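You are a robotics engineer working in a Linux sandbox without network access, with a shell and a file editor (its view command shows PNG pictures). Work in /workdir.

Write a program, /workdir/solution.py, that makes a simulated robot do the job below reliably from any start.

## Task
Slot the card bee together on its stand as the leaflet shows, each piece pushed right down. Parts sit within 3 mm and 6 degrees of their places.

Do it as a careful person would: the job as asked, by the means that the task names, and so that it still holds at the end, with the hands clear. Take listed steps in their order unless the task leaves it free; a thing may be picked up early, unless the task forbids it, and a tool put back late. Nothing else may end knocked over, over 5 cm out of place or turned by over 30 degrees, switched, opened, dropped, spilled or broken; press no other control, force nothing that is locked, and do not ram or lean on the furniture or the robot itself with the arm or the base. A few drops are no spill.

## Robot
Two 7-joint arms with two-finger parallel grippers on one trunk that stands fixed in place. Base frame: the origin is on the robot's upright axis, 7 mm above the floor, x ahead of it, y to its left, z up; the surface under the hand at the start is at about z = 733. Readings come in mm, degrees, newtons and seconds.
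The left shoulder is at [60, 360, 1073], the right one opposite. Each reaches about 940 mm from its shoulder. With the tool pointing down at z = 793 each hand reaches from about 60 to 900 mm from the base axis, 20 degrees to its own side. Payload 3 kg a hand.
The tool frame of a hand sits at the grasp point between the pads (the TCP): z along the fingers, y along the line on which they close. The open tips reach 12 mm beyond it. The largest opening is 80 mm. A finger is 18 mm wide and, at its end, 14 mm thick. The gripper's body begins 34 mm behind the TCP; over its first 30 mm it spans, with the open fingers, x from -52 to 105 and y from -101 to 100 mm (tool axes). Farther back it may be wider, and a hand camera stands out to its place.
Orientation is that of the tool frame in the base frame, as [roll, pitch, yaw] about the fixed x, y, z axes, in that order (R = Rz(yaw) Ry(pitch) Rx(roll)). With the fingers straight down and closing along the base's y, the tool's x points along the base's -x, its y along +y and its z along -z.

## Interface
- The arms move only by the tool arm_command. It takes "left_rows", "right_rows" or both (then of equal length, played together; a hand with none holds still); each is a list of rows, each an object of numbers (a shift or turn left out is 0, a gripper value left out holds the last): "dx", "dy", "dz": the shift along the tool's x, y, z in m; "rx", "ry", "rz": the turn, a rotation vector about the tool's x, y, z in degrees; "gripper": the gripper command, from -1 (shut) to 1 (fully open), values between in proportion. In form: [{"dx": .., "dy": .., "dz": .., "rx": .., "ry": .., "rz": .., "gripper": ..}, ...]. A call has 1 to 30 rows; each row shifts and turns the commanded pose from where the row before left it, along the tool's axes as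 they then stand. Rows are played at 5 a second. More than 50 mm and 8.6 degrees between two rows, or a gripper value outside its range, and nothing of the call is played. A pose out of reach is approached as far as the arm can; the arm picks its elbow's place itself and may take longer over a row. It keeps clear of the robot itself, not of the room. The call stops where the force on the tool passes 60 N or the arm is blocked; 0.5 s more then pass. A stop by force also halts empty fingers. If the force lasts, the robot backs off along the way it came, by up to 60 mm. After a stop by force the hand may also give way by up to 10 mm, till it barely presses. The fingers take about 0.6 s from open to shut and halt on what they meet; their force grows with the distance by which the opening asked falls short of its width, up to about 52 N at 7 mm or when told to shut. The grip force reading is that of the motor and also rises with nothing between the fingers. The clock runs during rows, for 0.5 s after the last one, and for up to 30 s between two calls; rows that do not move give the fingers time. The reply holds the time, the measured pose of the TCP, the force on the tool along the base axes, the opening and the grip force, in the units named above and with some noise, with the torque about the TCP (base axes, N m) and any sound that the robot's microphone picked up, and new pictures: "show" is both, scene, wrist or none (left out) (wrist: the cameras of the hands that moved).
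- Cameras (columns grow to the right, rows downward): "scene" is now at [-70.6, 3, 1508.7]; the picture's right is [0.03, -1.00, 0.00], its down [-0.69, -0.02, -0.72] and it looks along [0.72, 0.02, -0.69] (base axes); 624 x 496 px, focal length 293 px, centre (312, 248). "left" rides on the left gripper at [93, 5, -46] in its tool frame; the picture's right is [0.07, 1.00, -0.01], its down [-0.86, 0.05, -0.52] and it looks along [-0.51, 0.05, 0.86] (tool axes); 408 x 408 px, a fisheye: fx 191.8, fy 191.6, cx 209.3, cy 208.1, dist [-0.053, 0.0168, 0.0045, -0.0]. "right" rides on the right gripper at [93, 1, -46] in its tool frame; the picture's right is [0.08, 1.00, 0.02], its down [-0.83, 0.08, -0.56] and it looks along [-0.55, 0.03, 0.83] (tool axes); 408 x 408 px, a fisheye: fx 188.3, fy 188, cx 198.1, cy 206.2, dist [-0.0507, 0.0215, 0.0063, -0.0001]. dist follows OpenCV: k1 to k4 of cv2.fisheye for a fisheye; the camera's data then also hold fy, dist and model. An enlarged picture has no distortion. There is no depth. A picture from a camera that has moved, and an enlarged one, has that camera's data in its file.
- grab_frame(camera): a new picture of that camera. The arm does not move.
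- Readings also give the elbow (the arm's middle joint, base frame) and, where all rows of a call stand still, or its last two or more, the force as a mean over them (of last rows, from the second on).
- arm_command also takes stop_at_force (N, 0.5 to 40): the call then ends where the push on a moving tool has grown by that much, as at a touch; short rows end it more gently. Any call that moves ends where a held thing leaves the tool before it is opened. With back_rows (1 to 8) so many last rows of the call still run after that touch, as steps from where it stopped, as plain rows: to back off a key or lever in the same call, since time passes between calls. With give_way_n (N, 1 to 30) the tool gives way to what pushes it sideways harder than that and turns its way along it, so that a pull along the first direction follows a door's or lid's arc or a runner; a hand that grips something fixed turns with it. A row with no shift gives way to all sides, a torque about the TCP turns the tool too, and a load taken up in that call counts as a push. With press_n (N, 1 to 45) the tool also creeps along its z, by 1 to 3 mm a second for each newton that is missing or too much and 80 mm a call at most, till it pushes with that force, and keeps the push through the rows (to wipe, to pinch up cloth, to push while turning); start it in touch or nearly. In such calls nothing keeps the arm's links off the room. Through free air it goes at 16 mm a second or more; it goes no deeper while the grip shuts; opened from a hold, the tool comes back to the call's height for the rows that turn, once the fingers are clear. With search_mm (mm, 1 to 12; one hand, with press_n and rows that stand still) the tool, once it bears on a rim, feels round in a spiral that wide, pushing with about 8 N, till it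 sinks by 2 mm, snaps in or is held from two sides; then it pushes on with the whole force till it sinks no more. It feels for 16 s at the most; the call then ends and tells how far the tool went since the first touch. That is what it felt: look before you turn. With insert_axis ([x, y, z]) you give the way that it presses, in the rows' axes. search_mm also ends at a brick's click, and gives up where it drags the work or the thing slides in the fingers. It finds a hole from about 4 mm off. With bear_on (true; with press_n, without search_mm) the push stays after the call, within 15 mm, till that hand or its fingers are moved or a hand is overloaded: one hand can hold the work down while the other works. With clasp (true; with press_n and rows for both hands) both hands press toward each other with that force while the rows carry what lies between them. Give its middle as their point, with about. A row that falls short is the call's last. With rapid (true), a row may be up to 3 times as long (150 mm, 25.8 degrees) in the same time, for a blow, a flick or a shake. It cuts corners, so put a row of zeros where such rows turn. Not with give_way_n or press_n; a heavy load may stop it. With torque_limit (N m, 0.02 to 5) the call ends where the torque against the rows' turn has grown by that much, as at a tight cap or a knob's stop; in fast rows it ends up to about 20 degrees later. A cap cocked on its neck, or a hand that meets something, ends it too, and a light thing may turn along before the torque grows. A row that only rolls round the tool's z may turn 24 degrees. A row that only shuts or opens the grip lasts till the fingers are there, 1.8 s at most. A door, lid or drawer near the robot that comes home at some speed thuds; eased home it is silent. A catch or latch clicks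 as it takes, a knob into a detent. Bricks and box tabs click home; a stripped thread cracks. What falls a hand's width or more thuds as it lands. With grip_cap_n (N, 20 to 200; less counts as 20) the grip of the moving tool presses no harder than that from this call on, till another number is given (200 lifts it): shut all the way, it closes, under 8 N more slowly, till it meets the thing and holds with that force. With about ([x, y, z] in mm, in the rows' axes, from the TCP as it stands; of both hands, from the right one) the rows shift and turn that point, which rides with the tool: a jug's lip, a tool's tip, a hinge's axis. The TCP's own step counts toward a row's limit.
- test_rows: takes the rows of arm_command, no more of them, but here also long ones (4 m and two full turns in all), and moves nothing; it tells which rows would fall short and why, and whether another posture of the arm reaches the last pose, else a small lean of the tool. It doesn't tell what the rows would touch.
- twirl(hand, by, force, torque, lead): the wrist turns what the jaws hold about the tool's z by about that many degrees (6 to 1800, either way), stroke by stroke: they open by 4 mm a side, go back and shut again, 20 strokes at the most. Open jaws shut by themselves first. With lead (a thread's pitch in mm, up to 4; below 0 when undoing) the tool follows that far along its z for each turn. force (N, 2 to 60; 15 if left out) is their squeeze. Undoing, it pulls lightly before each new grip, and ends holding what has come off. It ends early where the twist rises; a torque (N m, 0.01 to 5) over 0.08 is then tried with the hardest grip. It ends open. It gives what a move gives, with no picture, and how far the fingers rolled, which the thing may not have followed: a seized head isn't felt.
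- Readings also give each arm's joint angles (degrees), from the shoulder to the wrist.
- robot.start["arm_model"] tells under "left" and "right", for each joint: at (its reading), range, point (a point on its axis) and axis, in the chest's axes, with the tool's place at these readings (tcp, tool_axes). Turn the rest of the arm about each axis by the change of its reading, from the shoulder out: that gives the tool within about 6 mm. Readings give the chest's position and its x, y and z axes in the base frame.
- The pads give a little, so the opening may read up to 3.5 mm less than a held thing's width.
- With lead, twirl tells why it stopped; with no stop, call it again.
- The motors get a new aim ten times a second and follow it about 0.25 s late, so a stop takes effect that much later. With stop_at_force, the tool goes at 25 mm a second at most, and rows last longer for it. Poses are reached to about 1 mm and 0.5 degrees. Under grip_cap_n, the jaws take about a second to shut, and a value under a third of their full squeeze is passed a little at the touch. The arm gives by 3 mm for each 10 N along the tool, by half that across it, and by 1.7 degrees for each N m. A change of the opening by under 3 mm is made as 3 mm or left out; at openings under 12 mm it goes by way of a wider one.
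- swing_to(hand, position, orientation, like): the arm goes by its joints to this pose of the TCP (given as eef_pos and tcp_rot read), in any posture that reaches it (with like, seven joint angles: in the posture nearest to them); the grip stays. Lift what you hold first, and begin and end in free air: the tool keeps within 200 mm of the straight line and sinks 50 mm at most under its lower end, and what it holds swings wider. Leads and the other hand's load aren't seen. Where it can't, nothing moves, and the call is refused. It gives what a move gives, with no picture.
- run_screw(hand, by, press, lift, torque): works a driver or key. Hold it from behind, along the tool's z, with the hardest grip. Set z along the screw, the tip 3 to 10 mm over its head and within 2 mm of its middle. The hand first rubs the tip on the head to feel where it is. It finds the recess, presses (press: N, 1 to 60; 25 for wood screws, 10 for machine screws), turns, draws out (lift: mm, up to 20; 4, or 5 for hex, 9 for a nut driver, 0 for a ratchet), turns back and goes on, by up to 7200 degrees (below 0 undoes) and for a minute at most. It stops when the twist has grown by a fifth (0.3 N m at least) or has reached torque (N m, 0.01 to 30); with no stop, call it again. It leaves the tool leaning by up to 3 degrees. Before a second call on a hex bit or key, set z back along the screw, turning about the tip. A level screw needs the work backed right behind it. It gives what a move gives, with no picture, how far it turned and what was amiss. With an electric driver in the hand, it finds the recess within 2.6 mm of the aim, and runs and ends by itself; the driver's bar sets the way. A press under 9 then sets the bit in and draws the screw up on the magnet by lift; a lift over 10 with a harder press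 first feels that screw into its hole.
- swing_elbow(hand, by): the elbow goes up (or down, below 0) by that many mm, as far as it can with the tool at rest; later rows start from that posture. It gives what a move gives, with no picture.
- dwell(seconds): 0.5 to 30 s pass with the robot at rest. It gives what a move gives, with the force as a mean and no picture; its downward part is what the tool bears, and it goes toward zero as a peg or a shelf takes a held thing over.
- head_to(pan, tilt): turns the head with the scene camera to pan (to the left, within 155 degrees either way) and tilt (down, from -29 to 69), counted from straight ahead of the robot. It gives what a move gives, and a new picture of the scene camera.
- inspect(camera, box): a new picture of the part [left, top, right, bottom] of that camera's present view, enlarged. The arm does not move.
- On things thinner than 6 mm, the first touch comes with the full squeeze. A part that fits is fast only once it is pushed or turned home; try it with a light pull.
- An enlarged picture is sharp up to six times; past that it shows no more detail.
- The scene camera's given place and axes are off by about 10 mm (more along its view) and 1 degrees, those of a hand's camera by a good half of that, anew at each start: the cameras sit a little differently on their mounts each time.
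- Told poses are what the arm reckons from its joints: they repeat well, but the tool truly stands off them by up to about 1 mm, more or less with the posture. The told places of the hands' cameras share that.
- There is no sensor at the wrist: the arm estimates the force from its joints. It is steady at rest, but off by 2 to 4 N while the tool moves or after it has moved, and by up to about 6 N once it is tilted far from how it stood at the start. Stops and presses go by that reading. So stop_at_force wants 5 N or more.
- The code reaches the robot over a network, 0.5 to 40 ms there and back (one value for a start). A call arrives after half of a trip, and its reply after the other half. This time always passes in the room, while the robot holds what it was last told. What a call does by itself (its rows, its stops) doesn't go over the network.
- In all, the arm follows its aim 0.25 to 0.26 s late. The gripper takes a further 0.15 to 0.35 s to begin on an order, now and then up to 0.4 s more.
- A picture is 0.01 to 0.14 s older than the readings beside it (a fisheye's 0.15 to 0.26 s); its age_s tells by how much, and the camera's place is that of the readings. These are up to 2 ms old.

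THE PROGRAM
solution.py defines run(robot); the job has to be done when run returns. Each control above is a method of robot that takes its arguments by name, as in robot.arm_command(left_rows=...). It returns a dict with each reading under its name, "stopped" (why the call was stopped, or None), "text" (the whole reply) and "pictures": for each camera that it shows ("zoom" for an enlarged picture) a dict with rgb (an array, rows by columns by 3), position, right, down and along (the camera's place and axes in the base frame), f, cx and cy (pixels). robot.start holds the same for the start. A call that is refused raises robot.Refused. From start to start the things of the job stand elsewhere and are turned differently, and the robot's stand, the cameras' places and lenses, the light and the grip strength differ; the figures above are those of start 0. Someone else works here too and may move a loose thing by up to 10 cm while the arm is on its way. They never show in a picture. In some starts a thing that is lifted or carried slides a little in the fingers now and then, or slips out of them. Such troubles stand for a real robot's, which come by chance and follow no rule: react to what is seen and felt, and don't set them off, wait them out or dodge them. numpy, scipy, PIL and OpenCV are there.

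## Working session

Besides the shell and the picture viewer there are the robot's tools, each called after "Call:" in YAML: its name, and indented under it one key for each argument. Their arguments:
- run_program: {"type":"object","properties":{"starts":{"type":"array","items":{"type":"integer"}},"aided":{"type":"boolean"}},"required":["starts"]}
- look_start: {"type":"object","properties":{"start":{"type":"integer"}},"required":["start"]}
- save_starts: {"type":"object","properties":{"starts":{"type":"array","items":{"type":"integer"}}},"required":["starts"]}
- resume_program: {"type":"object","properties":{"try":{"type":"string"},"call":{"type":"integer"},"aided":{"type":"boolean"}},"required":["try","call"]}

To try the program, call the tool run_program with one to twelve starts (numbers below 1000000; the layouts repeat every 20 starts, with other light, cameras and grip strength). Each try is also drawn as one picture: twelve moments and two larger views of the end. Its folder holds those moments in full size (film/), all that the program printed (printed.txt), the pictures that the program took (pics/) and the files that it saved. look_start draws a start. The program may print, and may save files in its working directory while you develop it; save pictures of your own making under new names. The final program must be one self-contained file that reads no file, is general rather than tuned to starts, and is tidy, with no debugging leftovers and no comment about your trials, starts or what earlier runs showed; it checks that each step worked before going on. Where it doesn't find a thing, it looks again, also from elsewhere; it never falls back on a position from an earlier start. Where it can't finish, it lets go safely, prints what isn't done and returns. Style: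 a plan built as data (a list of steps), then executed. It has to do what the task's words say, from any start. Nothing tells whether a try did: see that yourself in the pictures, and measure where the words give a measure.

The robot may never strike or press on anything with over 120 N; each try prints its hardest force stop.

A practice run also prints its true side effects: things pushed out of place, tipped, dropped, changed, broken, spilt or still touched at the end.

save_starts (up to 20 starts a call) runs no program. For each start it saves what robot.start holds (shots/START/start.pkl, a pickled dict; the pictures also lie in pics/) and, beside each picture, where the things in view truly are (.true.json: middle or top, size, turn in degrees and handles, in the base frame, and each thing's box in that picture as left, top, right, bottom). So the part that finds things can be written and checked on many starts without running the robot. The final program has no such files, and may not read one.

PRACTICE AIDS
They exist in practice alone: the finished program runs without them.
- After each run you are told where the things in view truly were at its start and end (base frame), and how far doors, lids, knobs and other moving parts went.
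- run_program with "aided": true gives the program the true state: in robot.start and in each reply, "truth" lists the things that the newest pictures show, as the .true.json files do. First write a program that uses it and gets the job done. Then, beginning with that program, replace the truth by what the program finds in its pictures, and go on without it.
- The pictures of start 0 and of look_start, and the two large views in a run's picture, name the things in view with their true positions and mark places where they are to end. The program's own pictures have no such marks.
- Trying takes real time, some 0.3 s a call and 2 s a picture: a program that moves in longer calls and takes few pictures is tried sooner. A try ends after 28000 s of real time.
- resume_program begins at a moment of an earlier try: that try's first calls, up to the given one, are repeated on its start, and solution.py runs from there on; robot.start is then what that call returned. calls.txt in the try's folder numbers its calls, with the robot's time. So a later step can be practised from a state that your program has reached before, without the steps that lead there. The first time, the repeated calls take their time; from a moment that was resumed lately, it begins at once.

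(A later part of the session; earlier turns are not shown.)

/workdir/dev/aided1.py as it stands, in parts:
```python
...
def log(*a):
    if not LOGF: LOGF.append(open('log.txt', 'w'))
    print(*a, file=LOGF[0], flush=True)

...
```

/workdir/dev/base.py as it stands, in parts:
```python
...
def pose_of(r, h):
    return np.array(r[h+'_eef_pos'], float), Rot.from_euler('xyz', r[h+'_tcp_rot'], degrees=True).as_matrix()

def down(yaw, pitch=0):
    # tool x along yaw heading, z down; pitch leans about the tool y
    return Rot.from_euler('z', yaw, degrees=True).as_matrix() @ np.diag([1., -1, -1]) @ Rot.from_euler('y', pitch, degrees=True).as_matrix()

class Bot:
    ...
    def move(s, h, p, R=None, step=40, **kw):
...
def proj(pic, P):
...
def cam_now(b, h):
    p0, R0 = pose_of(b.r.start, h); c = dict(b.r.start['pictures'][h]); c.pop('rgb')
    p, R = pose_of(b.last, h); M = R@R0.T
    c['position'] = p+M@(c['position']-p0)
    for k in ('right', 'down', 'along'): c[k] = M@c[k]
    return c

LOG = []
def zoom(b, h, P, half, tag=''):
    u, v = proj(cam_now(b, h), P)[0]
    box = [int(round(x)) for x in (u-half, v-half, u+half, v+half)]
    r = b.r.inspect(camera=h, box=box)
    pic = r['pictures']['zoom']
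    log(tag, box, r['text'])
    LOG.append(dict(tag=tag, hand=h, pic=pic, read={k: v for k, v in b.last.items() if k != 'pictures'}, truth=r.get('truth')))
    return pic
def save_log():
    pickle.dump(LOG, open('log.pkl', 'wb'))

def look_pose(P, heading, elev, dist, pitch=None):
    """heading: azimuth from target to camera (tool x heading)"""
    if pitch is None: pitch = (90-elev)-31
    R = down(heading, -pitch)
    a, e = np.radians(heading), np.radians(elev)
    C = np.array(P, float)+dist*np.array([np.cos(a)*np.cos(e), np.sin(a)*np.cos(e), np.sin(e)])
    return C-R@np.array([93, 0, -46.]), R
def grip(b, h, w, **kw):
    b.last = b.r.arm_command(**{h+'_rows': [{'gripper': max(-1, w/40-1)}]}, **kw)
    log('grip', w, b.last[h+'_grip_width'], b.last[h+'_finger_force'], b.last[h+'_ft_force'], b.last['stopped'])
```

```bash
cd /workdir && cat dev/aided1.py && cat dev/truths.py dev/top.py dev/mont.py
```

```text
import numpy as np, pickle, cv2
from scipy.spatial.transform import Rotation as Rot

def pose_of(r, h):
    return np.array(r[h+'_eef_pos'], float), Rot.from_euler('xyz', r[h+'_tcp_rot'], degrees=True).as_matrix()

def down(yaw, pitch=0):
    # tool x along yaw heading, z down; pitch leans about the tool y
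    return Rot.from_euler('z', yaw, degrees=True).as_matrix() @ np.diag([1., -1, -1]) @ Rot.from_euler('y', pitch, degrees=True).as_matrix()

class Bot:
    def __init__(s, robot):
        s.r = robot; s.last = robot.start
        s.cmd = {h: pose_of(s.last, h) for h in ('left', 'right')}
    def rows(s, h, p, R, step=40, ang=8):
        p0, R0 = s.cmd[h]
        rv = Rot.from_matrix(R0.T @ R).as_rotvec(degrees=True)
        n = int(max(1, np.ceil(np.linalg.norm(p-p0)/step), np.ceil(np.linalg.norm(rv)/ang)))
        out = []
        Rc = R0
        for i in range(n):
            d = Rc.T @ (p-p0)/n/1000
            out.append(dict(dx=d[0], dy=d[1], dz=d[2], rx=rv[0]/n, ry=rv[1]/n, rz=rv[2]/n))
            Rc = Rc @ Rot.from_rotvec(rv/n, degrees=True).as_matrix()
        return [{k: float(v) for k, v in o.items()} for o in out]
    def move(s, h, p, R=None, step=40, **kw):
        p = np.array(p, float)
        if R is None: R = s.cmd[h][1]
        rows = s.rows(h, p, R, step)
        for i in range(0, len(rows), 30):
            s.last = s.r.arm_command(**{h+'_rows': rows[i:i+30]}, **kw)
            if s.last['stopped']: break
        q, Q = pose_of(s.last, h)
        s.cmd[h] = (q, Q) if s.last['stopped'] else (p, R)
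        log('move', s.last['clock'], h, p.round(1), 'err', (q-p).round(1), Rot.from_matrix(Q@R.T).as_rotvec(degrees=True).round(2), s.last['stopped'], s.last[h+'_ft_force'], s.last[h+'_grip_width'], [l for l in s.last['text'].split('\n') if not l.startswith(('right', 'left', 'chest', 'head', 'clock'))])
        return s.last
    def settle(s, h, p, R=None, n=3):
        for i in range(n):
            q, Q = pose_of(s.last, h)
            if np.abs(q-p).max() < 0.25: break
            s.move(h, s.cmd[h][0]+p-q)

LOGF = []
def log(*a):
    if not LOGF: LOGF.append(open('log.txt', 'w'))
    print(*a, file=LOGF[0], flush=True)

def proj(pic, P):
    d = np.atleast_2d(np.array(P, float)) - pic['position']
    x, y, z = d@pic['right'], d@pic['down'], d@pic['along']
    if pic.get('model') == 'fisheye':
        r = np.hypot(x, y)+1e-9; th = np.arctan2(r, z); k = pic['dist']
        td = th*(1+k[0]*th**2+k[1]*th**4+k[2]*th**6+k[3]*th**8)
        return np.stack([pic['cx']+pic['f']*td*x/r, pic['cy']+pic['fy']*td*y/r], -1)
    return np.stack([pic['cx']+pic['f']*x/z, pic['cy']+pic.get('fy', pic['f'])*y/z], -1)

def cam_now(b, h):
    p0, R0 = pose_of(b.r.start, h); c = dict(b.r.start['pictures'][h]); c.pop('rgb')
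    p, R = pose_of(b.last, h); M = R@R0.T
    c['position'] = p+M@(c['position']-p0)
    for k in ('right', 'down', 'along'): c[k] = M@c[k]
    return c

LOG = []
def zoom(b, h, P, half, tag=''):
    u, v = proj(cam_now(b, h), P)[0]
    box = [int(round(x)) for x in (u-half, v-half, u+half, v+half)]
    r = b.r.inspect(camera=h, box=box)
    pic = r['pictures']['zoom']
    log(tag, box, r['text'])
    LOG.append(dict(tag=tag, hand=h, pic=pic, read={k: v for k, v in b.last.items() if k != 'pictures'}, truth=r.get('truth')))
    return pic
def save_log():
    pickle.dump(LOG, open('log.pkl', 'wb'))

def look_pose(P, heading, elev, dist, pitch=None):
    """heading: azimuth from target to camera (tool x heading)"""
    if pitch is None: pitch = (90-elev)-31
    R = down(heading, -pitch)
    a, e = np.radians(heading), np.radians(elev)
    C = np.array(P, float)+dist*np.array([np.cos(a)*np.cos(e), np.sin(a)*np.cos(e), np.sin(e)])
    return C-R@np.array([93, 0, -46.]), R
def grip(b, h, w, **kw):
    b.last = b.r.arm_command(**{h+'_rows': [{'gripper': max(-1, w/40-1)}]}, **kw)
    log('grip', w, b.last[h+'_grip_width'], b.last[h+'_finger_force'], b.last[h+'_ft_force'], b.last['stopped'])

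def Rz(a): return Rot.from_euler('z', a, degrees=True).as_matrix()
def say(*a): print(*a); log(*a)
def run(robot):
    b = Bot(robot)
    b.move('left', [400, 480, 1000]); b.move('right', [400, -480, 1000])
    def look(c='scene'):
        T = robot.grab_frame(camera=c)['truth']
        W = sorted([t for t in T if t['name'] == 'card wing'], key=lambda t: t['centre'][1])
        if len(W) == 2 and not [t for t in T if 'rack' in t['name']]:
            kk = W[0]['size'][2]/80; bd = [t for t in T if 'body' in t['name']]
            if bd: kk = bd[0]['size'][0]/202
            c = np.array(W[0]['centre'])-Rz(W[0]['yaw'])@np.array([0, 35, 37])*kk
            T.append(dict(name='bee parts rack', centre=list(c), yaw=W[0]['yaw'], tilt=0, size=[280*kk, 235*kk], foot_top_z=[c[2]-12*kk]))
        log('TRUTH', [(t['name'], t['centre'], t['yaw'], t['tilt']) for t in T if 'card' in t['name'] or 'bee' in t['name']])
        return T
    T = look()
    g = lambda n: [t for t in T if t['name'] == n]
    rk = g('bee parts rack')[0]; k = sum(rk['size'][:2])/515; z0 = rk['foot_top_z'][0]
    body = g('card bee body')[0]
    h, sg = ('left', 1) if body['centre'][1] > -20 else ('right', -1)
    sh = np.array([60, 360*sg])
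    far = np.linalg.norm(body['centre'][:2]-sh)
    if far > 775:
        u = Rz(rk['yaw'])@np.array([-140*sg, -117.5, 0]); L = np.linalg.norm(u); u /= L
        p = np.array([*rk['centre'][:2], z0+8*k+12])+u*(L*k-11)
        d = 0
        while np.linalg.norm(body['centre'][:2]+d*u[:2]-sh) > 770: d += 1
        R = down(np.degrees(np.arctan2(u[1], u[0])))
        grip(b, h, 0)
        b.move(h, p+[0, 0, 150], R); b.move(h, p+[0, 0, 8], R, step=15)
        b.move(h, p, R, step=1.5)
        r = b.move(h, p, press_n=10)
        r = b.move(h, p+u*d, step=2, press_n=10)
        b.cmd[h] = pose_of(r, h)
        b.move(h, b.cmd[h][0]+[0, 0, 6], step=1); b.move(h, b.cmd[h][0]+[0, 0, 150], step=20)
        b.cmd[h] = pose_of(b.last, h)
        T = look(h); say('drag', (u*d).round(), np.array(g('bee parts rack')[0]['centre'])-rk['centre'], g('bee parts rack')[0]['yaw']-rk['yaw'], [t['tilt'] for t in T])
        b.move(h, [400, 480*sg, 1000], down(180)); T = look()
        rk = g('bee parts rack')[0]
    lo = 45 if sg > 0 else 135
    st = g('bee stand')[0]; S = np.array([*st['centre'][:2], z0]); sy = st['yaw']
    if sg > 0:
        best = None
        for x in range(420, 700, 10):
            for y in range(-300, 100, 10):
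                q = Rz(-rk['yaw'])@(np.array([x, y+40, 0])-rk['centre'])
                if np.linalg.norm(np.maximum(np.abs(q[:2])-np.array([140, 117.5])*k, 0)) > 120 and np.hypot(x-60, y-360) < 690:
                    c = np.hypot(x-S[0], y-S[1])
                    if best is None or c < best[0]: best = (c, x, y)
        R = down((sy-135) % 180+135)
        b.move('right', S+[0, 0, 150], R); grip(b, 'right', 50)
        T = look('right'); st = g('bee stand')[0]
        if np.linalg.norm(st['centre'][:2]-S[:2]) > 3: say('STAND MOVED', st['centre'][:2]-S[:2], st['yaw']-sy)
        S = np.array([*st['centre'][:2], z0]); sy = st['yaw']; R = down((sy-135) % 180+135)
        b.move('right', S+[0, 0, 150], R)
        b.move('right', S+[0, 0, 32*k], step=15); grip(b, 'right', 0)
        b.move('right', S+[0, 0, 32*k+3], step=2)
        r = b.move('right', [best[1], best[2], z0+32*k+3], down(270), step=20)
        if r['stopped']: say('stand', r['stopped'])
        b.move('right', b.cmd['right'][0]-[0, 0, 3], step=2); grip(b, 'right', 80)
        b.move('right', b.cmd['right'][0]+[0, 0, 150])
        b.move('right', [400, -480, 1000], down(180)); T = look()
    T0 = T; st = g('bee stand')[0]
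    plan = [('card bee body', 0, (0, 0, 0), 0, -12, 10, 61, 20),
            ('large black card disc', 0, (0, 0, 0), 90, 0, 28.5, 32.68, 62),
            ('yellow card disc', 0, (-24, 0, 0), 90, 14, 17, 29.24, 57),
            ('yellow card disc', 1, (24, 0, 0), 90, 14, 17, 29.24, 57),
            ('small black card disc', 0, (-48, 0, 0), 90, 14, 14, 23.22, 46),
            ('small black card disc', 1, (48, 0, 0), 90, 14, 14, 23.22, 46),
            ('card feeler piece', 0, (-88, 0, 12), 90, 17, 30, 12, 27),
            ('card wing', 0, (0, 17, 22), 0, 0, 50, 12, 27),
            ('card wing', 1, (0, -17, 22), 0, 0, 50, 12, 27)]
    for n, i, seat, turn, gx, gz, foot, lead in plan:
        log('=====', n)
        T = T0; t = g(n)[i]
        for _ in range(2):
            c = np.array([*t['centre'][:2], z0+(8+foot)*k]); x = gx
            yaw = t['yaw']+(90 if t['size'][0] < 5 else 0)
            if 'body' in n:
                c += Rz(yaw)@np.array([14, 0, 0])*k; x = -gx*sg
            yaw = (yaw-lo) % 180+lo
            p = c+Rz(yaw)@np.array([x*k, 0, gz*k+12])
            b.move(h, [p[0], p[1], z0+200], down(yaw))
            if _ == 0:
                b.move(h, [p[0], p[1], z0+130], down(yaw))
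                T = look(h); t2 = min(g(n) or [t], key=lambda u: np.linalg.norm(np.array(u['centre'])-t['centre']))
                if np.linalg.norm(np.array(t2['centre'])-t['centre']) > 3: say('MOVED', n, np.array(t2['centre'])-t['centre'], t2['yaw']-t['yaw'], t2['tilt'])
                t = t2
        if t['tilt'] > 10: continue
        grip(b, h, 12)
        b.move(h, p+[0, 0, 22], step=20); b.settle(h, p+[0, 0, 22])
        b.move(h, b.cmd[h][0]-[0, 0, 22], step=6); b.settle(h, p)
        grip(b, h, 0, grip_cap_n=60)
        r = b.move(h, [p[0], p[1], z0+240], step=15)
        if r['stopped']: say(n, 'lift', r['stopped'][:60]); continue
        for _ in range(2):
            S = np.array([*st['centre'][:2], z0]); sy = st['yaw']
            B = S+Rz(sy)@np.array([12, 0, 14+61])*k
            yaw = (sy+turn-lo) % 180+lo
            q = B+Rz(sy)@np.array(seat)*k+Rz(yaw)@np.array([x*k, 0, gz*k+12])
            r = b.move(h, [q[0], q[1], z0+240], down(yaw), step=25)
            if r['stopped']: break
            if _ == 0:
                T = look(h); s2 = g('bee stand')[0]
                if np.linalg.norm(np.array(s2['centre'])-st['centre']) > 3: say('MOVED stand', np.array(s2['centre'])-st['centre'], s2['yaw']-st['yaw'])
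                st = s2
        if r['stopped']: say(n, 'carry', r['stopped'][:60]); continue
        r = b.move(h, q+[0, 0, lead*k+3], step=20)
        if r['stopped']: say(n, 'lower', r['stopped'][:60]); continue
        b.settle(h, q+[0, 0, lead*k+3])
        r = b.move(h, b.cmd[h][0]-[0, 0, lead*k+6], step=3, stop_at_force=12)
        lack = (pose_of(r, h)[0]-q).round(1)
        grip(b, h, 8)
        b.move(h, [*b.cmd[h][0][:2], z0+200], step=12)
        say(n[:10], lack[2], r[h+'_ft_force'][2], (r['stopped'] or '')[:50])
    look(h)
import json,pickle,os,numpy as np
def truth(s):
    T={}
    for c in ('scene','left','right'):
        for t in json.load(open(f'/workdir/shots/{s}/pics/000_{c}.true.json'))['things']:
            T[(t['name'],tuple(t.get('centre',[])))]=t
    return list(T.values())
STARTS=sorted((int(x) for x in os.listdir('/workdir/shots')),key=lambda s:(s%20,s))
if __name__=='__main__':
  for s in STARTS:
    T=truth(s)
    rk=[t for t in T if t['name']=='bee parts rack'][0]; st=[t for t in T if t['name']=='bee stand'][0]
    k=rk['size'][0]/280
    a=np.radians(rk['yaw']);R=np.array([[np.cos(a),-np.sin(a)],[np.sin(a),np.cos(a)]])
    o=f"{s:3d} k{k:.2f} rk{rk['centre'][0]:.0f},{rk['centre'][1]:.0f},{rk['yaw']:.0f} z{rk['foot_top_z'][0]:.0f} st{st['centre'][0]:.0f},{st['centre'][1]:.0f},{st['yaw']:.0f}|"
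    for t in T:
        if 'card' in t['name']:
            q=R.T@(np.array(t['centre'][:2])-rk['centre'][:2])/k
            o+=f" {t['name'].replace('card ','')[0]}{q[0]:.0f},{q[1]:.0f},{(t['yaw']-rk['yaw']+90)%360-90:.0f}"+(f"T{t['tilt']}" if t['tilt'] else '')
    print(o)
from base import *
from truths import truth
out=[]
for s in range(20):
    d=pickle.load(open(f'../shots/{s}/start.pkl','rb')); T=truth(s)
    z=[t for t in T if t['name']=='bee stand'][0]['foot_top_z'][0]
    xs=np.arange(1200,0,-5.); ys=np.arange(1100,-1100,-5.)
    Y,X=np.meshgrid(ys,xs)
    uv=proj(d['pictures']['scene'],np.stack([X.ravel(),Y.ravel(),0*X.ravel()+z],-1)).reshape(*X.shape,2).astype(np.float32)
    im=cv2.remap(d['pictures']['scene']['rgb'],uv[...,0],uv[...,1],cv2.INTER_LINEAR)
    for x in (200,300,400): im[int((1200-x)/5),::3]=(255,0,0)
    for y in (-500,0,500): im[::3,int((1100-y)/5)]=(255,0,0)
    cv2.putText(im,str(s),(5,20),0,0.7,(0,0,255),2)
    out.append(im)
cv2.imwrite('../pics/m.png',np.vstack([np.hstack(out[i:i+4]) for i in range(0,20,4)])[...,::-1])
import sys
from PIL import Image
out=sys.argv[1]; cols=int(sys.argv[2]); sc=float(sys.argv[3]); fs=sys.argv[4:]
ims=[Image.open(f).convert('RGB') for f in fs]
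ims=[i.resize((int(i.width*sc),int(i.height*sc)),Image.LANCZOS) for i in ims]
w=max(i.width for i in ims);h=max(i.height for i in ims)
W=Image.new('RGB',(cols*w,((len(ims)+cols-1)//cols)*h))
for k,i in enumerate(ims): W.paste(i,((k%cols)*w,(k//cols)*h))
W.save(out)
```

View /workdir/start0/pics/000_scene.png

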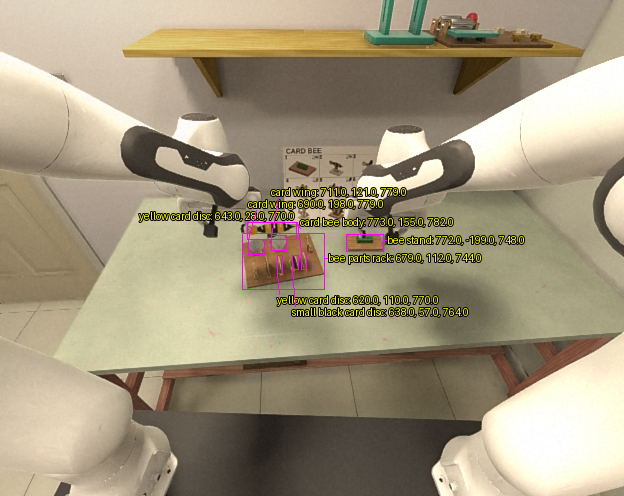

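```bash
cd /workdir && python -c "
import pickle
for r in ('004','007','008'):
    L=pickle.load(open(f'runs/{r}_start13/log.pkl','rb'))
    print(r,len(L),[ (l['tag'],l['hand'][0]) for l in L])
"; ls runs/007_start13/pics | head -80; cat runs/007_start13/printed.txt | head
```

```text
004 10 [('stand', 'r'), ('slot', 'r'), ('stand', 'r'), ('slot', 'r'), ('stand', 'r'), ('slot', 'r'), ('stand', 'r'), ('slot', 'r'), ('stand', 'r'), ('slot', 'r')]
007 25 [('card bee body rack', 'l'), ('card bee body', 'r'), ('card bee body', 'r'), ('card bee body', 'r'), ('card bee body', 'r'), ('card bee body own', 'l'), ('large black card disc rack', 'l'), ('large black card disc', 'r'), ('large black card disc own', 'l'), ('yellow card disc rack', 'l'), ('yellow card disc', 'r'), ('yellow card disc own', 'l'), ('small black card disc rack', 'l'), ('small black card disc', 'r'), ('small black card disc own', 'l'), ('card wing rack', 'l'), ('card wing', 'r'), ('card wing own', 'l'), ('card feeler piece rack', 'l'), ('card feeler piece', 'r'), ('card feeler piece own', 'l'), ('finger', 'r'), ('hand', 'r'), ('finger', 'r'), ('hand', 'r')]
008 36 [('card bee body', 'r'), ('card bee body', 'l'), ('card bee body', 'r'), ('card bee body', 'r'), ('large black card disc', 'r'), ('large black card disc', 'l'), ('large black card disc', 'r'), ('large black card disc', 'r'), ('yellow card disc', 'r'), ('yellow card disc', 'l'), ('yellow card disc', 'r'), ('yellow card disc', 'r'), ('yellow card disc', 'r'), ('yellow card disc', 'l'), ('yellow card disc', 'r'), ('yellow card disc', 'r'), ('small black card disc', 'r'), ('small black card disc', 'l'), ('small black card disc', 'r'), ('small black card disc', 'r'), ('small black card disc', 'r'), ('small black card disc', 'l'), ('small black card disc',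 'r'), ('small black card disc', 'r'), ('card feeler piece', 'r'), ('card feeler piece', 'l'), ('card feeler piece', 'r'), ('card feeler piece', 'r'), ('card wing', 'r'), ('card wing', 'l'), ('card wing', 'r'), ('card wing', 'r'), ('card wing', 'r'), ('card wing', 'l'), ('card wing', 'r'), ('card wing', 'r')]
000_left.json
000_left.png
000_right.json
000_right.png
000_scene.json
000_scene.png
005_zoom.json
005_zoom.png
009_left.json
009_left.png
011_left.json
011_left.png
016_zoom.json
016_zoom.png
017_zoom.json
017_zoom.png
018_zoom.json
018_zoom.png
019_zoom.json
019_zoom.png
020_zoom.json
020_zoom.png
032_zoom.json
032_zoom.png
035_left.json
035_left.png
038_left.json
038_left.png
043_zoom.json
043_zoom.png
044_zoom.json
044_zoom.png
055_zoom.json
055_zoom.png
058_left.json
058_left.png
061_left.json
061_left.png
066_zoom.json
066_zoom.png
067_zoom.json
067_zoom.png
078_zoom.json
078_zoom.png
081_left.json
081_left.png
084_left.json
084_left.png
089_zoom.json
089_zoom.png
090_zoom.json
090_zoom.png
101_zoom.json
101_zoom.png
104_left.json
104_left.png
107_left.json
107_left.png
112_zoom.json
112_zoom.png
113_zoom.json
113_zoom.png
123_zoom.json
123_zoom.png
127_left.json
127_left.png
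129_left.json
129_left.png
134_zoom.json
134_zoom.png
135_zoom.json
135_zoom.png
146_zoom.json
146_zoom.png
147_zoom.json
147_zoom.png
151_zoom.json
151_zoom.png
152_zoom.json
152_zoom.png
move right [ 450.  -171.3  982. ] err [-0.3  0.1  0.4] [ 0.3  -0.31 -0.15] None [-0.5, -1.6, -1.9] [11.2, -13.6, 4.7, 151.8, 58.8, 46.6, -118.1]
move left [619.1 127.8 897.3] err [0.3 0.3 0.3] [ 0.15 -0.27 -0.06] None [-0.8, 0.3, 0.0] [23.1, 19.2, -1.5, 126.1, -42.7, 19.0, 72.4]
card bee body rack [119, 76, 309, 266] 1.57 times; it has an f, cx and cy of its own
move left [686. 142. 880.] err [ 0.5 -0.4 -0.3] [-0.02  0.1  -0.1 ] None [-0.5, -1.7, 0.5] [-8.1, 37.6, 31.1, 99.9, -24.5, 49.4, -44.1]
grip 13 12.4 0.0 [-0.3, -1.3, 0.4] None
move left [686. 142. 816.] err [-0.1 -0.1  0.6] [-0.04  0.2  -0.1 ] None [0.3, -0.6, 0.9] [-5.7, 43.9, 27.7, 99.2, -27.6, 44.0, -42.4]
grip 0 1.9 47.0 [0.3, -1.3, 2.6] None
move left [686. 142. 940.] err [-0.1 -0.3 -0.4] [-0.02  0.1  -0.1 ] None [0.9, -0.2, -0.2] [-10.4, 32.5, 34.4, 99.0, -21.6, 55.4, -45.8]
move left [450.   0. 940.] err [ 0.2 -0.5 -0.6] [-0.1  0.1 -0.4] None [0.3, 0.1, -0.6] [9.1, 9.2, 33.7, 130.0, -7.4, 42.5, 47.6]
move left [450.   0. 895.] err [-0.7 -0.2 -0.3] [-0.2  0.  -0.4] None [0.4, -1.2, 0.6] [10.8, 14.9, 31.5, 131.1, -12.7, 36.7, 51.3]
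```

```bash
cd /workdir && python -c "
import pickle,cv2,numpy as np
L=pickle.load(open('runs/007_start13/log.pkl','rb'))
M=pickle.load(open('runs/008_start13/log.pkl','rb'))
ims=[L[i]['pic']['rgb'] for i in (0,1,5,6,8,15,16,19)]+[M[i]['pic']['rgb'] for i in (0,1,4,5,28,29,32,35)]
cv2.imwrite('pics/m.png',np.vstack([np.hstack(ims[i:i+4]) for i in range(0,16,4)])[...,::-1])
"
```

```text
(no output)
```

View /workdir/pics/m.png

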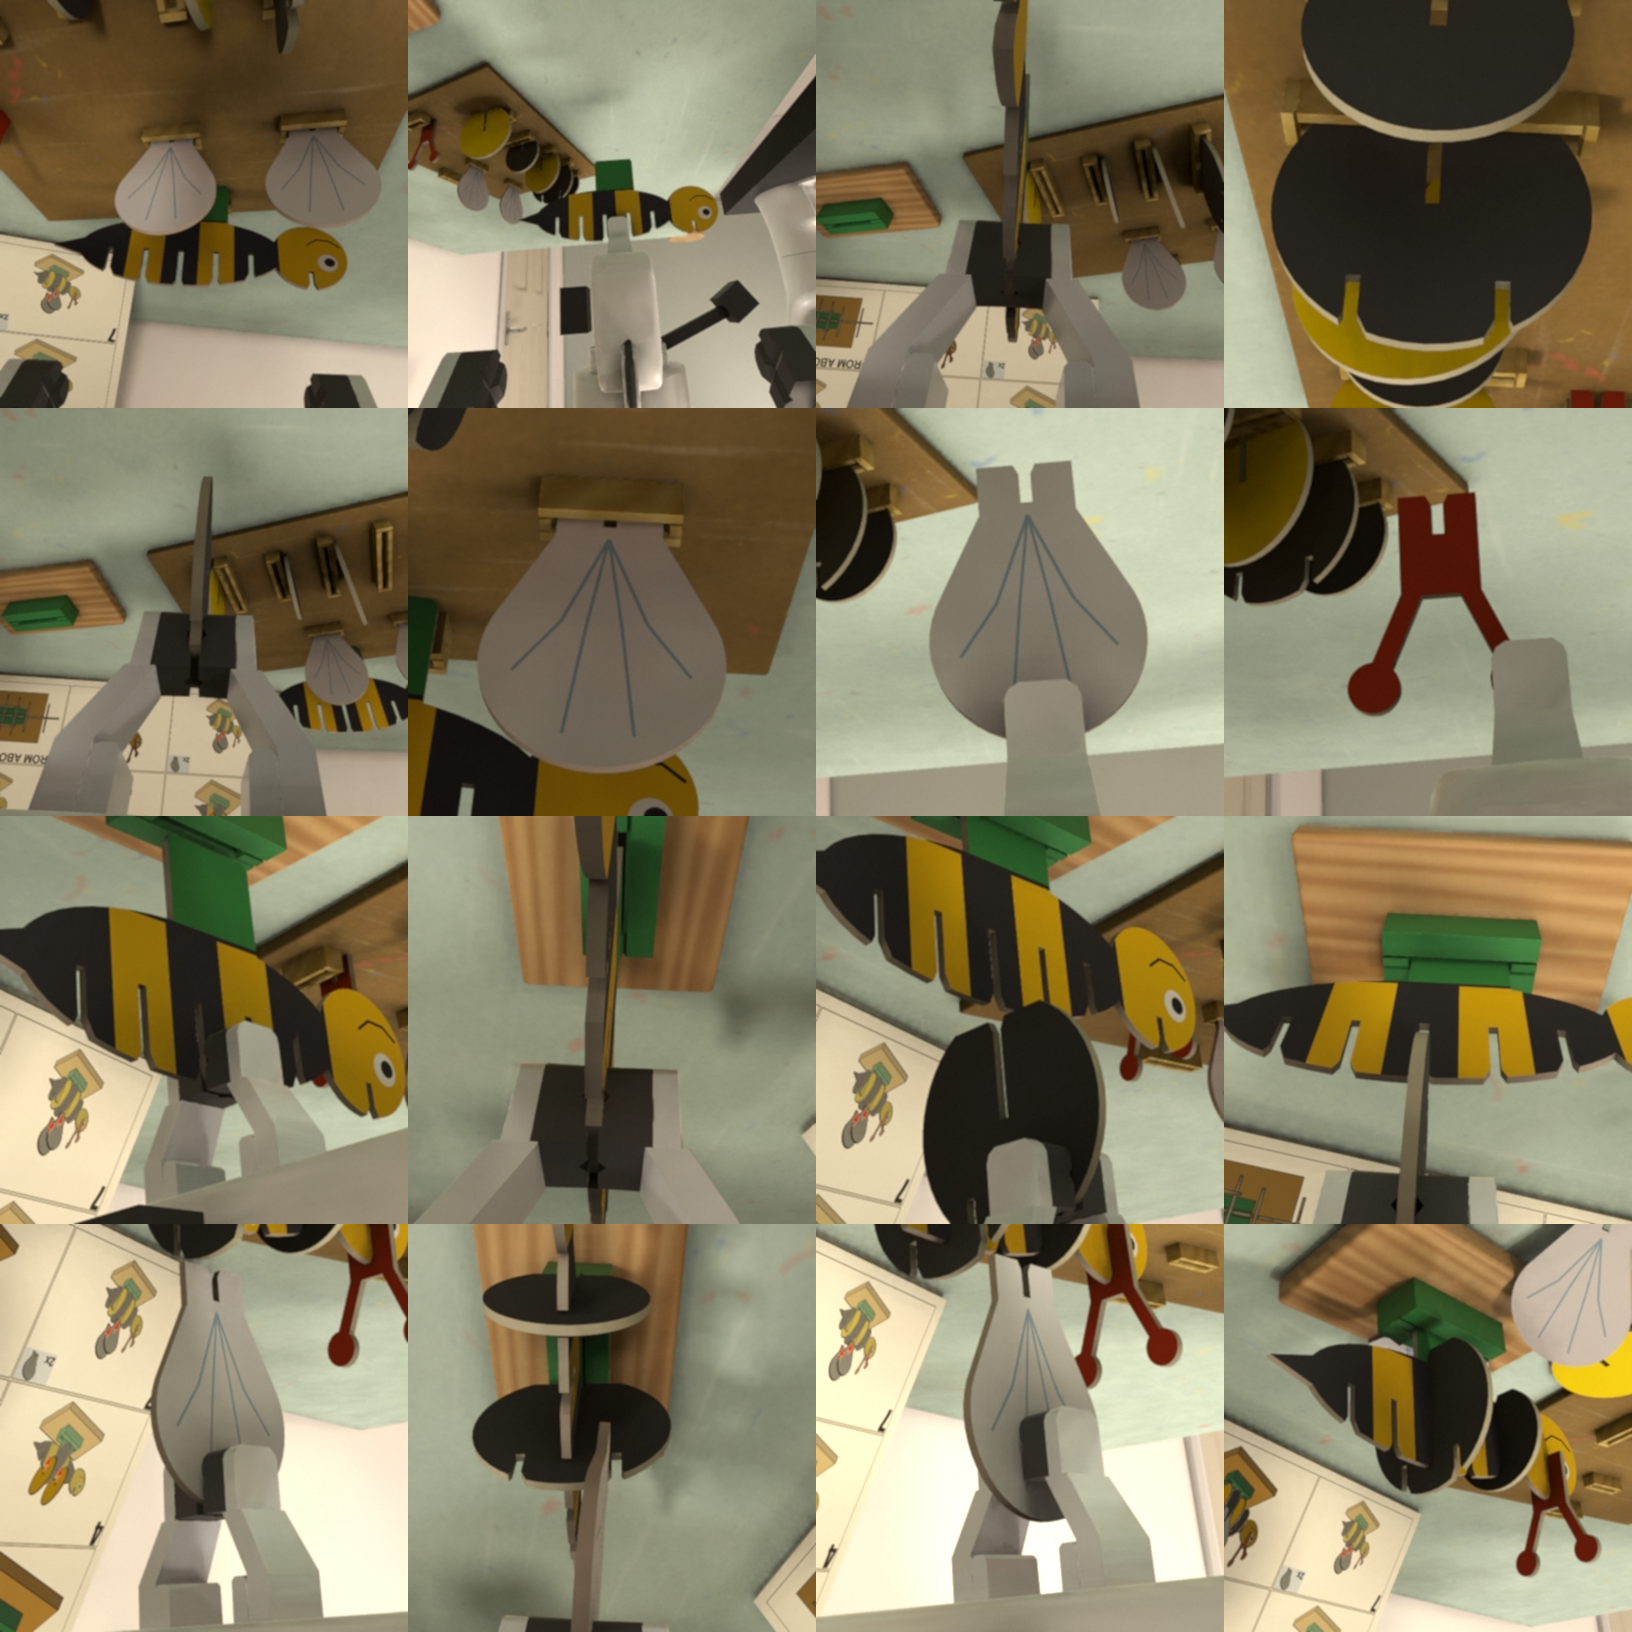

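```bash
cd /workdir && cat dev/base.py > solution.py && cat >> solution.py <<'EOF'

def run(robot):
    b = Bot(robot)
    b.move('left', [400, 480, 1000]); b.move('right', [400, -480, 1000])
    def keep(tag, cam, r, key):
        LOG.append(dict(tag=tag, hand=cam, pic=r['pictures'][key], read={k: v for k, v in b.last.items() if k != 'pictures'}, truth=r.get('truth')))
    r = b.last = robot.head_to(pan=0, tilt=48); keep('full', 'scene', r, 'scene')
    sc = r['pictures']['scene']; T = r['truth']
    g = lambda n: [t for t in T if t['name'] == n]
    st = g('bee stand')[0]; z0 = st['foot_top_z'][0]; S = np.array(st['centre'])
    W = sorted(g('card wing'), key=lambda t: t['centre'][1])
    K = np.array(W[0]['centre'])+[-35, 0, 0]; K[2] = z0+25
    for tag, P, hw in (('rack', K, 56), ('stand', S, 52), ('leaflet', [950, 0, z0+130], 100), ('edge', [390, 0, z0], 120)):
        u, v = proj(sc, P)[0]
        keep(tag, 'scene', robot.inspect(camera='scene', box=[int(u-hw), int(v-hw*.795), int(u+hw), int(v+hw*.795)]), 'zoom')
    for h in ('left', 'right'):
        p, R = pose_of(b.last, h)
        for y in (-45, 45): zoom(b, h, p+R@[9, y, 2], 34, 'finger')
        grip(b, h, 12); b.last = robot.dwell(seconds=0.5)
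        p, R = pose_of(b.last, h)
        zoom(b, h, p+R@[9, 0, 2], 44, 'finger')
        grip(b, h, 80)
    for h, P, hd, tags in (('left', K, 145, 'rs'), ('left', K, 95, 'r'), ('right', K, 215, 'rs'), ('right', S, 260, 's'), ('right', S, 170, 's')):
        if (h, hd) == ('right', 215): b.move('left', [400, 480, 1000], down(180))
        b.move(h, *look_pose(P, hd, 52, 350 if P is K else 260, pitch=0 if 120 < hd < 240 else 0))
        b.last = robot.dwell(seconds=0.5)
        for t in tags:
            Q, rad = (K, 175) if t == 'r' else (S, 90)
            d = np.linalg.norm(cam_now(b, h)['position']-Q)
            try: zoom(b, h, Q, max(34, 190*np.arctan(rad/d)), {'r': 'rack', 's': 'stand'}[t])
            except robot.Refused as e: log('refused', e)
    save_log()
EOF
```

```text
(no output)
```

Call:
run_program:
  starts: [20,21,22,24,26,29,32,37]
  aided: true

```text
start 20: the program ran to its end; ended at 36 s after 37 calls; force stops 0; side effects: none; picture: runs/012_start20/film.png
truly, at the start (base frame, mm): bee stand middle [772.0, -199.0, 748.0], turned -87.0 degrees; card bee body middle [773.0, 155.0, 782.0], turned -80.0 degrees; small black card disc middle [597.0, 191.0, 764.0], turned 106.0 degrees; yellow card disc middle [620.0, 110.0, 770.0], turned 106.0 degrees; large black card disc middle [608.0, 150.0, 774.0], turned 106.0 degrees; yellow card disc middle [643.0, 28.0, 770.0], turned 106.0 degrees; small black card disc middle [638.0, 57.0, 764.0], turned 113.0 degrees; card wing middle [690.0, 198.0, 779.0], turned -74.0 degrees; card wing middle [711.0, 121.0, 779.0], turned -74.0 degrees; card feeler piece middle [717.0, 16.0, 770.0], turned -79.0 degrees; bee parts rack middle [679.0, 112.0, 744.0], turned -74.0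 degrees; bee leaflet middle [988.0, -88.0, 866.0], turned -85.0 degrees
truly, at the end (base frame, mm): bee stand middle [772.0, -199.0, 748.0], turned -87.0 degrees; card bee body middle [773.0, 155.0, 782.0], turned -80.0 degrees; small black card disc middle [597.0, 191.0, 764.0], turned 106.0 degrees; yellow card disc middle [620.0, 110.0, 770.0], turned 106.0 degrees; large black card disc middle [608.0, 150.0, 774.0], turned 106.0 degrees; yellow card disc middle [643.0, 28.0, 770.0], turned 106.0 degrees; small black card disc middle [638.0, 57.0, 764.0], turned 113.0 degrees; card wing middle [690.0, 198.0, 779.0], turned -74.0 degrees; card wing middle [711.0, 121.0, 779.0], turned -74.0 degrees; card feeler piece middle [717.0, 16.0, 770.0], turned -79.0 degrees; bee leaflet middle [988.0, -88.0, 866.0], turned -85.0 degrees; bee parts rack middle [679.0, 112.0, 744.0], turned -74.0 degrees

start 21: the program ran to its end; ended at 37 s after 37 calls; force stops 0; side effects: none; picture: runs/012_start21/film.png
truly, at the start (base frame, mm): bee stand middle [718.0, -176.0, 765.0], turned -139.0 degrees; card bee body middle [787.0, 164.0, 800.0], turned -77.0 degrees; small black card disc middle [617.0, 218.0, 782.0], turned 103.0 degrees; yellow card disc middle [639.0, 143.0, 788.0], turned 108.0 degrees; large black card disc middle [627.0, 176.0, 792.0], turned 103.0 degrees; yellow card disc middle [657.0, 47.0, 788.0], turned 103.0 degrees; small black card disc middle [647.0, 90.0, 782.0], turned 103.0 degrees; card wing middle [714.0, 221.0, 797.0], turned -77.0 degrees; card wing middle [733.0, 140.0, 797.0], turned -77.0 degrees; card feeler piece middle [735.0, 22.0, 787.0], turned -75.0 degrees; bee leaflet middle [956.0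, -137.0, 882.0], turned -95.0 degrees; crimper frame middle [893.0, -239.0, 1432.0], turned -94.0 degrees; top plate middle [839.0, -428.0, 1395.0], turned -94.0 degrees; bee parts rack middle [699.0, 132.0, 761.0], turned -77.0 degrees
truly, at the end (base frame, mm): bee stand middle [718.0, -176.0, 765.0], turned -139.0 degrees; card bee body middle [787.0, 164.0, 800.0], turned -77.0 degrees; small black card disc middle [617.0, 218.0, 782.0], turned 103.0 degrees; yellow card disc middle [639.0, 143.0, 788.0], turned 108.0 degrees; large black card disc middle [627.0, 176.0, 792.0], turned 103.0 degrees; yellow card disc middle [657.0, 47.0, 788.0], turned 103.0 degrees; small black card disc middle [647.0, 90.0, 782.0], turned 103.0 degrees; card wing middle [714.0, 221.0, 797.0], turned -77.0 degrees; card wing middle [733.0, 140.0, 797.0], turned -77.0 degrees; card feeler piece middle [735.0, 22.0, 787.0], turned -75.0 degrees; bee leaflet middle [956.0, -137.0, 882.0], turned -95.0 degrees; bee parts rack middle [699.0, 132.0, 761.0], turned -77.0 degrees

start 22: the program ran to its end; ended at 37 s after 37 calls; force stops 0; side effects: none; picture: runs/012_start22/film.png
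truly, at the start (base frame, mm): bee stand middle [724.0, -183.0, 755.0], turned -76.0 degrees; card bee body middle [858.0, 87.0, 789.0], turned -105.0 degrees; small black card disc middle [734.0, 221.0, 771.0], turned 72.0 degrees; yellow card disc middle [707.0, 139.0, 777.0], turned 72.0 degrees; large black card disc middle [721.0, 180.0, 781.0], turned 72.0 degrees; yellow card disc middle [688.0, 65.0, 777.0], turned 66.0 degrees; small black card disc middle [692.0, 110.0, 771.0], turned 62.0 degrees; card wing middle [817.0, 174.0, 786.0], turned -108.0 degrees; card wing middle [792.0, 96.0, 786.0], turned -108.0 degrees; card feeler piece middle [744.0, 2.0, 777.0], turned 69.0 degrees; bee parts rack middle [759.0, 107.0, 751.0], turned -108.0 degrees
truly, at the end (base frame, mm): bee stand middle [724.0, -183.0, 755.0], turned -76.0 degrees; card bee body middle [858.0, 87.0, 789.0], turned -105.0 degrees; small black card disc middle [734.0, 221.0, 771.0], turned 72.0 degrees; yellow card disc middle [707.0, 139.0, 777.0], turned 72.0 degrees; large black card disc middle [721.0, 180.0, 781.0], turned 72.0 degrees; yellow card disc middle [688.0, 65.0, 777.0], turned 66.0 degrees; small black card disc middle [692.0, 110.0, 771.0], turned 62.0 degrees; card wing middle [817.0, 174.0, 786.0], turned -108.0 degrees; card wing middle [792.0, 96.0, 786.0], turned -108.0 degrees; card feeler piece middle [744.0, 2.0, 777.0], turned 69.0 degrees; bee leaflet middle [994.0, -174.0, 872.0], turned -94.0 degrees; bee parts rack middle [759.0, 107.0, 751.0], turned -108.0 degrees

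start 24: the program ran to its end; ended at 40 s after 37 calls; force stops 0; side effects: none; picture: runs/012_start24/film.png
truly, at the start (base frame, mm): bee stand middle [653.0, -367.0, 753.0], turned -61.0 degrees; card bee body middle [825.0, -108.0, 789.0], turned -105.0 degrees; small black card disc middle [663.0, 2.0, 770.0], turned 84.0 degrees; yellow card disc middle [654.0, -88.0, 777.0], turned 84.0 degrees; large black card disc middle [656.0, -34.0, 781.0], turned 83.0 degrees; yellow card disc middle [645.0, -179.0, 777.0], turned 84.0 degrees; small black card disc middle [649.0, -134.0, 770.0], turned -95.0 degrees; card wing middle [758.0, -27.0, 786.0], turned -96.0 degrees; card wing middle [750.0, -113.0, 786.0], turned -96.0 degrees; card feeler piece middle [709.0, -244.0, 776.0], turned 65.0 degrees; bee parts rack middle [715.0, -110.0, 749.0], turned -96.0 degrees; bee leaflet middle [964.0, -335.0, 869.0], turned -100.0 degrees
truly, at the end (base frame, mm): bee stand middle [653.0, -367.0, 753.0], turned -61.0 degrees; card bee body middle [825.0, -108.0, 789.0], turned -105.0 degrees; small black card disc middle [663.0, 2.0, 770.0], turned 84.0 degrees; yellow card disc middle [654.0, -88.0, 777.0], turned 84.0 degrees; large black card disc middle [656.0, -34.0, 781.0], turned 83.0 degrees; yellow card disc middle [645.0, -179.0, 777.0], turned 84.0 degrees; small black card disc middle [649.0, -134.0, 770.0], turned -95.0 degrees; card wing middle [758.0, -27.0, 786.0], turned -96.0 degrees; card wing middle [750.0, -113.0, 786.0], turned -96.0 degrees; card feeler piece middle [709.0, -244.0, 776.0], turned 65.0 degrees; bee parts rack middle [715.0, -110.0, 749.0], turned -96.0 degrees; bee leaflet middle [964.0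, -335.0, 869.0], turned -100.0 degrees

start 26: the program ran to its end; ended at 37 s after 37 calls; force stops 0; side effects: none; picture: runs/012_start26/film.png
truly, at the start (base frame, mm): bee stand middle [757.0, -151.0, 753.0], turned -99.0 degrees; card bee body middle [847.0, 178.0, 789.0], turned -79.0 degrees; small black card disc middle [661.0, 232.0, 770.0], turned 105.0 degrees; yellow card disc middle [684.0, 144.0, 776.0], turned 105.0 degrees; large black card disc middle [664.0, 198.0, 780.0], turned 109.0 degrees; yellow card disc middle [707.0, 57.0, 776.0], turned 105.0 degrees; small black card disc middle [695.0, 100.0, 770.0], turned 105.0 degrees; card wing middle [760.0, 237.0, 786.0], turned -75.0 degrees; card wing middle [782.0, 154.0, 786.0], turned -75.0 degrees; card feeler piece middle [787.0, 33.0, 776.0], turned -75.0 degrees; bee parts rack middle [748.0, 145.0, 749.0], turned -75.0 degrees
truly, at the end (base frame, mm): bee stand middle [757.0, -151.0, 753.0], turned -99.0 degrees; card bee body middle [847.0, 178.0, 789.0], turned -79.0 degrees; small black card disc middle [661.0, 232.0, 770.0], turned 105.0 degrees; yellow card disc middle [684.0, 144.0, 776.0], turned 105.0 degrees; large black card disc middle [664.0, 198.0, 780.0], turned 109.0 degrees; yellow card disc middle [707.0, 57.0, 776.0], turned 105.0 degrees; small black card disc middle [695.0, 100.0, 770.0], turned 105.0 degrees; card wing middle [760.0, 237.0, 786.0], turned -75.0 degrees; card wing middle [782.0, 154.0, 786.0], turned -75.0 degrees; card feeler piece middle [787.0, 33.0, 776.0], turned -75.0 degrees; bee leaflet middle [1013.0, -126.0, 869.0], turned -93.0 degrees; bee parts rack middle [748.0, 145.0, 749.0], turned -75.0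 degrees

start 29: the program ran to its end; ended at 37 s after 37 calls; force stops 0; side effects: none; picture: runs/012_start29/film.png
truly, at the start (base frame, mm): bee stand middle [597.0, -219.0, 763.0], turned -88.0 degrees; card bee body middle [749.0, 76.0, 798.0], turned -99.0 degrees; small black card disc middle [608.0, 200.0, 779.0], turned -101.0 degrees; yellow card disc middle [598.0, 102.0, 786.0], turned 81.0 degrees; large black card disc middle [598.0, 133.0, 789.0], turned 71.0 degrees; yellow card disc middle [585.0, 16.0, 786.0], turned 81.0 degrees; small black card disc middle [598.0, 46.0, 779.0], turned 94.0 degrees; card wing middle [702.0, 156.0, 795.0], turned -99.0 degrees; card wing middle [689.0, 74.0, 795.0], turned -99.0 degrees; card feeler piece middle [648.0, -36.0, 785.0], turned -99.0 degrees; bee parts rack middle [656.0, 79.0, 759.0], turned -99.0 degrees
truly, at the end (base frame, mm): bee stand middle [597.0, -219.0, 763.0], turned -88.0 degrees; card bee body middle [749.0, 76.0, 798.0], turned -99.0 degrees; small black card disc middle [608.0, 200.0, 779.0], turned -101.0 degrees; yellow card disc middle [598.0, 102.0, 786.0], turned 81.0 degrees; large black card disc middle [598.0, 133.0, 789.0], turned 71.0 degrees; yellow card disc middle [585.0, 16.0, 786.0], turned 81.0 degrees; small black card disc middle [598.0, 46.0, 779.0], turned 94.0 degrees; card wing middle [702.0, 156.0, 795.0], turned -99.0 degrees; card wing middle [689.0, 74.0, 795.0], turned -99.0 degrees; card feeler piece middle [648.0, -36.0, 785.0], turned -99.0 degrees; bee parts rack middle [656.0, 79.0, 759.0], turned -99.0 degrees; bee leaflet middle [897.0, -155.0, 880.0], turned -102.0 degrees

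start 32: the program ran to its end; ended at 35 s after 37 calls; force stops 0; side effects: none; picture: runs/012_start32/film.png
truly, at the start (base frame, mm): bee stand middle [690.0, -244.0, 758.0], turned -112.0 degrees; card bee body middle [796.0, 28.0, 796.0], turned -99.0 degrees; small black card disc middle [648.0, 140.0, 776.0], turned 77.0 degrees; yellow card disc middle [629.0, 49.0, 783.0], turned 80.0 degrees; large black card disc middle [647.0, 114.0, 786.0], turned 77.0 degrees; yellow card disc middle [618.0, -46.0, 783.0], turned 84.0 degrees; small black card disc middle [625.0, 11.0, 776.0], turned -99.0 degrees; card wing middle [745.0, 115.0, 792.0], turned -99.0 degrees; card wing middle [731.0, 26.0, 792.0], turned -99.0 degrees; card feeler piece middle [681.0, -82.0, 782.0], turned 89.0 degrees; bee parts rack middle [694.0, 32.0, 753.0], turned -99.0 degrees
truly, at the end (base frame, mm): bee stand middle [690.0, -244.0, 758.0], turned -112.0 degrees; card bee body middle [796.0, 28.0, 796.0], turned -99.0 degrees; small black card disc middle [648.0, 140.0, 776.0], turned 77.0 degrees; yellow card disc middle [629.0, 49.0, 783.0], turned 80.0 degrees; large black card disc middle [647.0, 114.0, 786.0], turned 77.0 degrees; yellow card disc middle [618.0, -46.0, 783.0], turned 84.0 degrees; small black card disc middle [625.0, 11.0, 776.0], turned -99.0 degrees; card wing middle [745.0, 115.0, 792.0], turned -99.0 degrees; card wing middle [731.0, 26.0, 792.0], turned -99.0 degrees; card feeler piece middle [681.0, -82.0, 782.0], turned 89.0 degrees; bee parts rack middle [694.0, 32.0, 753.0], turned -99.0 degrees; bee leaflet middle [972.0, -225.0, 873.0], turned -97.0 degrees

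start 37: the program ran to its end; ended at 38 s after 37 calls; force stops 0; side effects: none; picture: runs/012_start37/film.png
truly, at the start (base frame, mm): bee stand middle [696.0, -200.0, 748.0], turned -112.0 degrees; card bee body middle [870.0, 67.0, 785.0], turned -100.0 degrees; small black card disc middle [728.0, 208.0, 766.0], turned 68.0 degrees; yellow card disc middle [701.0, 105.0, 773.0], turned 76.0 degrees; large black card disc middle [712.0, 150.0, 776.0], turned 76.0 degrees; yellow card disc middle [679.0, 14.0, 773.0], turned 76.0 degrees; small black card disc middle [690.0, 59.0, 766.0], turned 76.0 degrees; card wing middle [816.0, 151.0, 782.0], turned -104.0 degrees; card wing middle [795.0, 65.0, 782.0], turned -104.0 degrees; card feeler piece middle [740.0, -47.0, 772.0], turned 76.0 degrees
truly, at the end (base frame, mm): bee stand middle [696.0, -200.0, 748.0], turned -112.0 degrees; card bee body middle [870.0, 67.0, 785.0], turned -100.0 degrees; small black card disc middle [728.0, 208.0, 766.0], turned 68.0 degrees; yellow card disc middle [701.0, 105.0, 773.0], turned 76.0 degrees; large black card disc middle [712.0, 150.0, 776.0], turned 76.0 degrees; yellow card disc middle [679.0, 14.0, 773.0], turned 76.0 degrees; small black card disc middle [690.0, 59.0, 766.0], turned 76.0 degrees; card wing middle [816.0, 151.0, 782.0], turned -104.0 degrees; card wing middle [795.0, 65.0, 782.0], turned -104.0 degrees; card feeler piece middle [740.0, -47.0, 772.0], turned 76.0 degrees; bee parts rack middle [760.0, 74.0, 744.0], turned -104.0 degrees; bee leaflet middle [991.0, -210.0, 864.0], turned -98.0 degrees
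```

```bash
cd /workdir && grep -h -i "refused\|short\|block" runs/012*/log.txt | cut -c1-200 | head; python -c "
import pickle,cv2,numpy as np
L=pickle.load(open('runs/012_start32/log.pkl','rb'))
print([(l['tag'],l['hand']) for l in L])
ims=[cv2.resize(l['pic']['rgb'],(408,408)) if l['hand']=='scene' else l['pic']['rgb'] for l in L]
ims=ims[1:3]+ims[4:]
cv2.imwrite('pics/m.png',np.vstack([np.hstack(ims[i:i+4]) for i in range(0,16,4)])[...,::-1])
"
```

```text
[('full', 'scene'), ('rack', 'scene'), ('stand', 'scene'), ('leaflet', 'scene'), ('edge', 'scene'), ('finger', 'left'), ('finger', 'left'), ('finger', 'left'), ('finger', 'right'), ('finger', 'right'), ('finger', 'right'), ('rack', 'left'), ('stand', 'left'), ('rack', 'left'), ('rack', 'right'), ('stand', 'right'), ('stand', 'right'), ('stand', 'right')]
```

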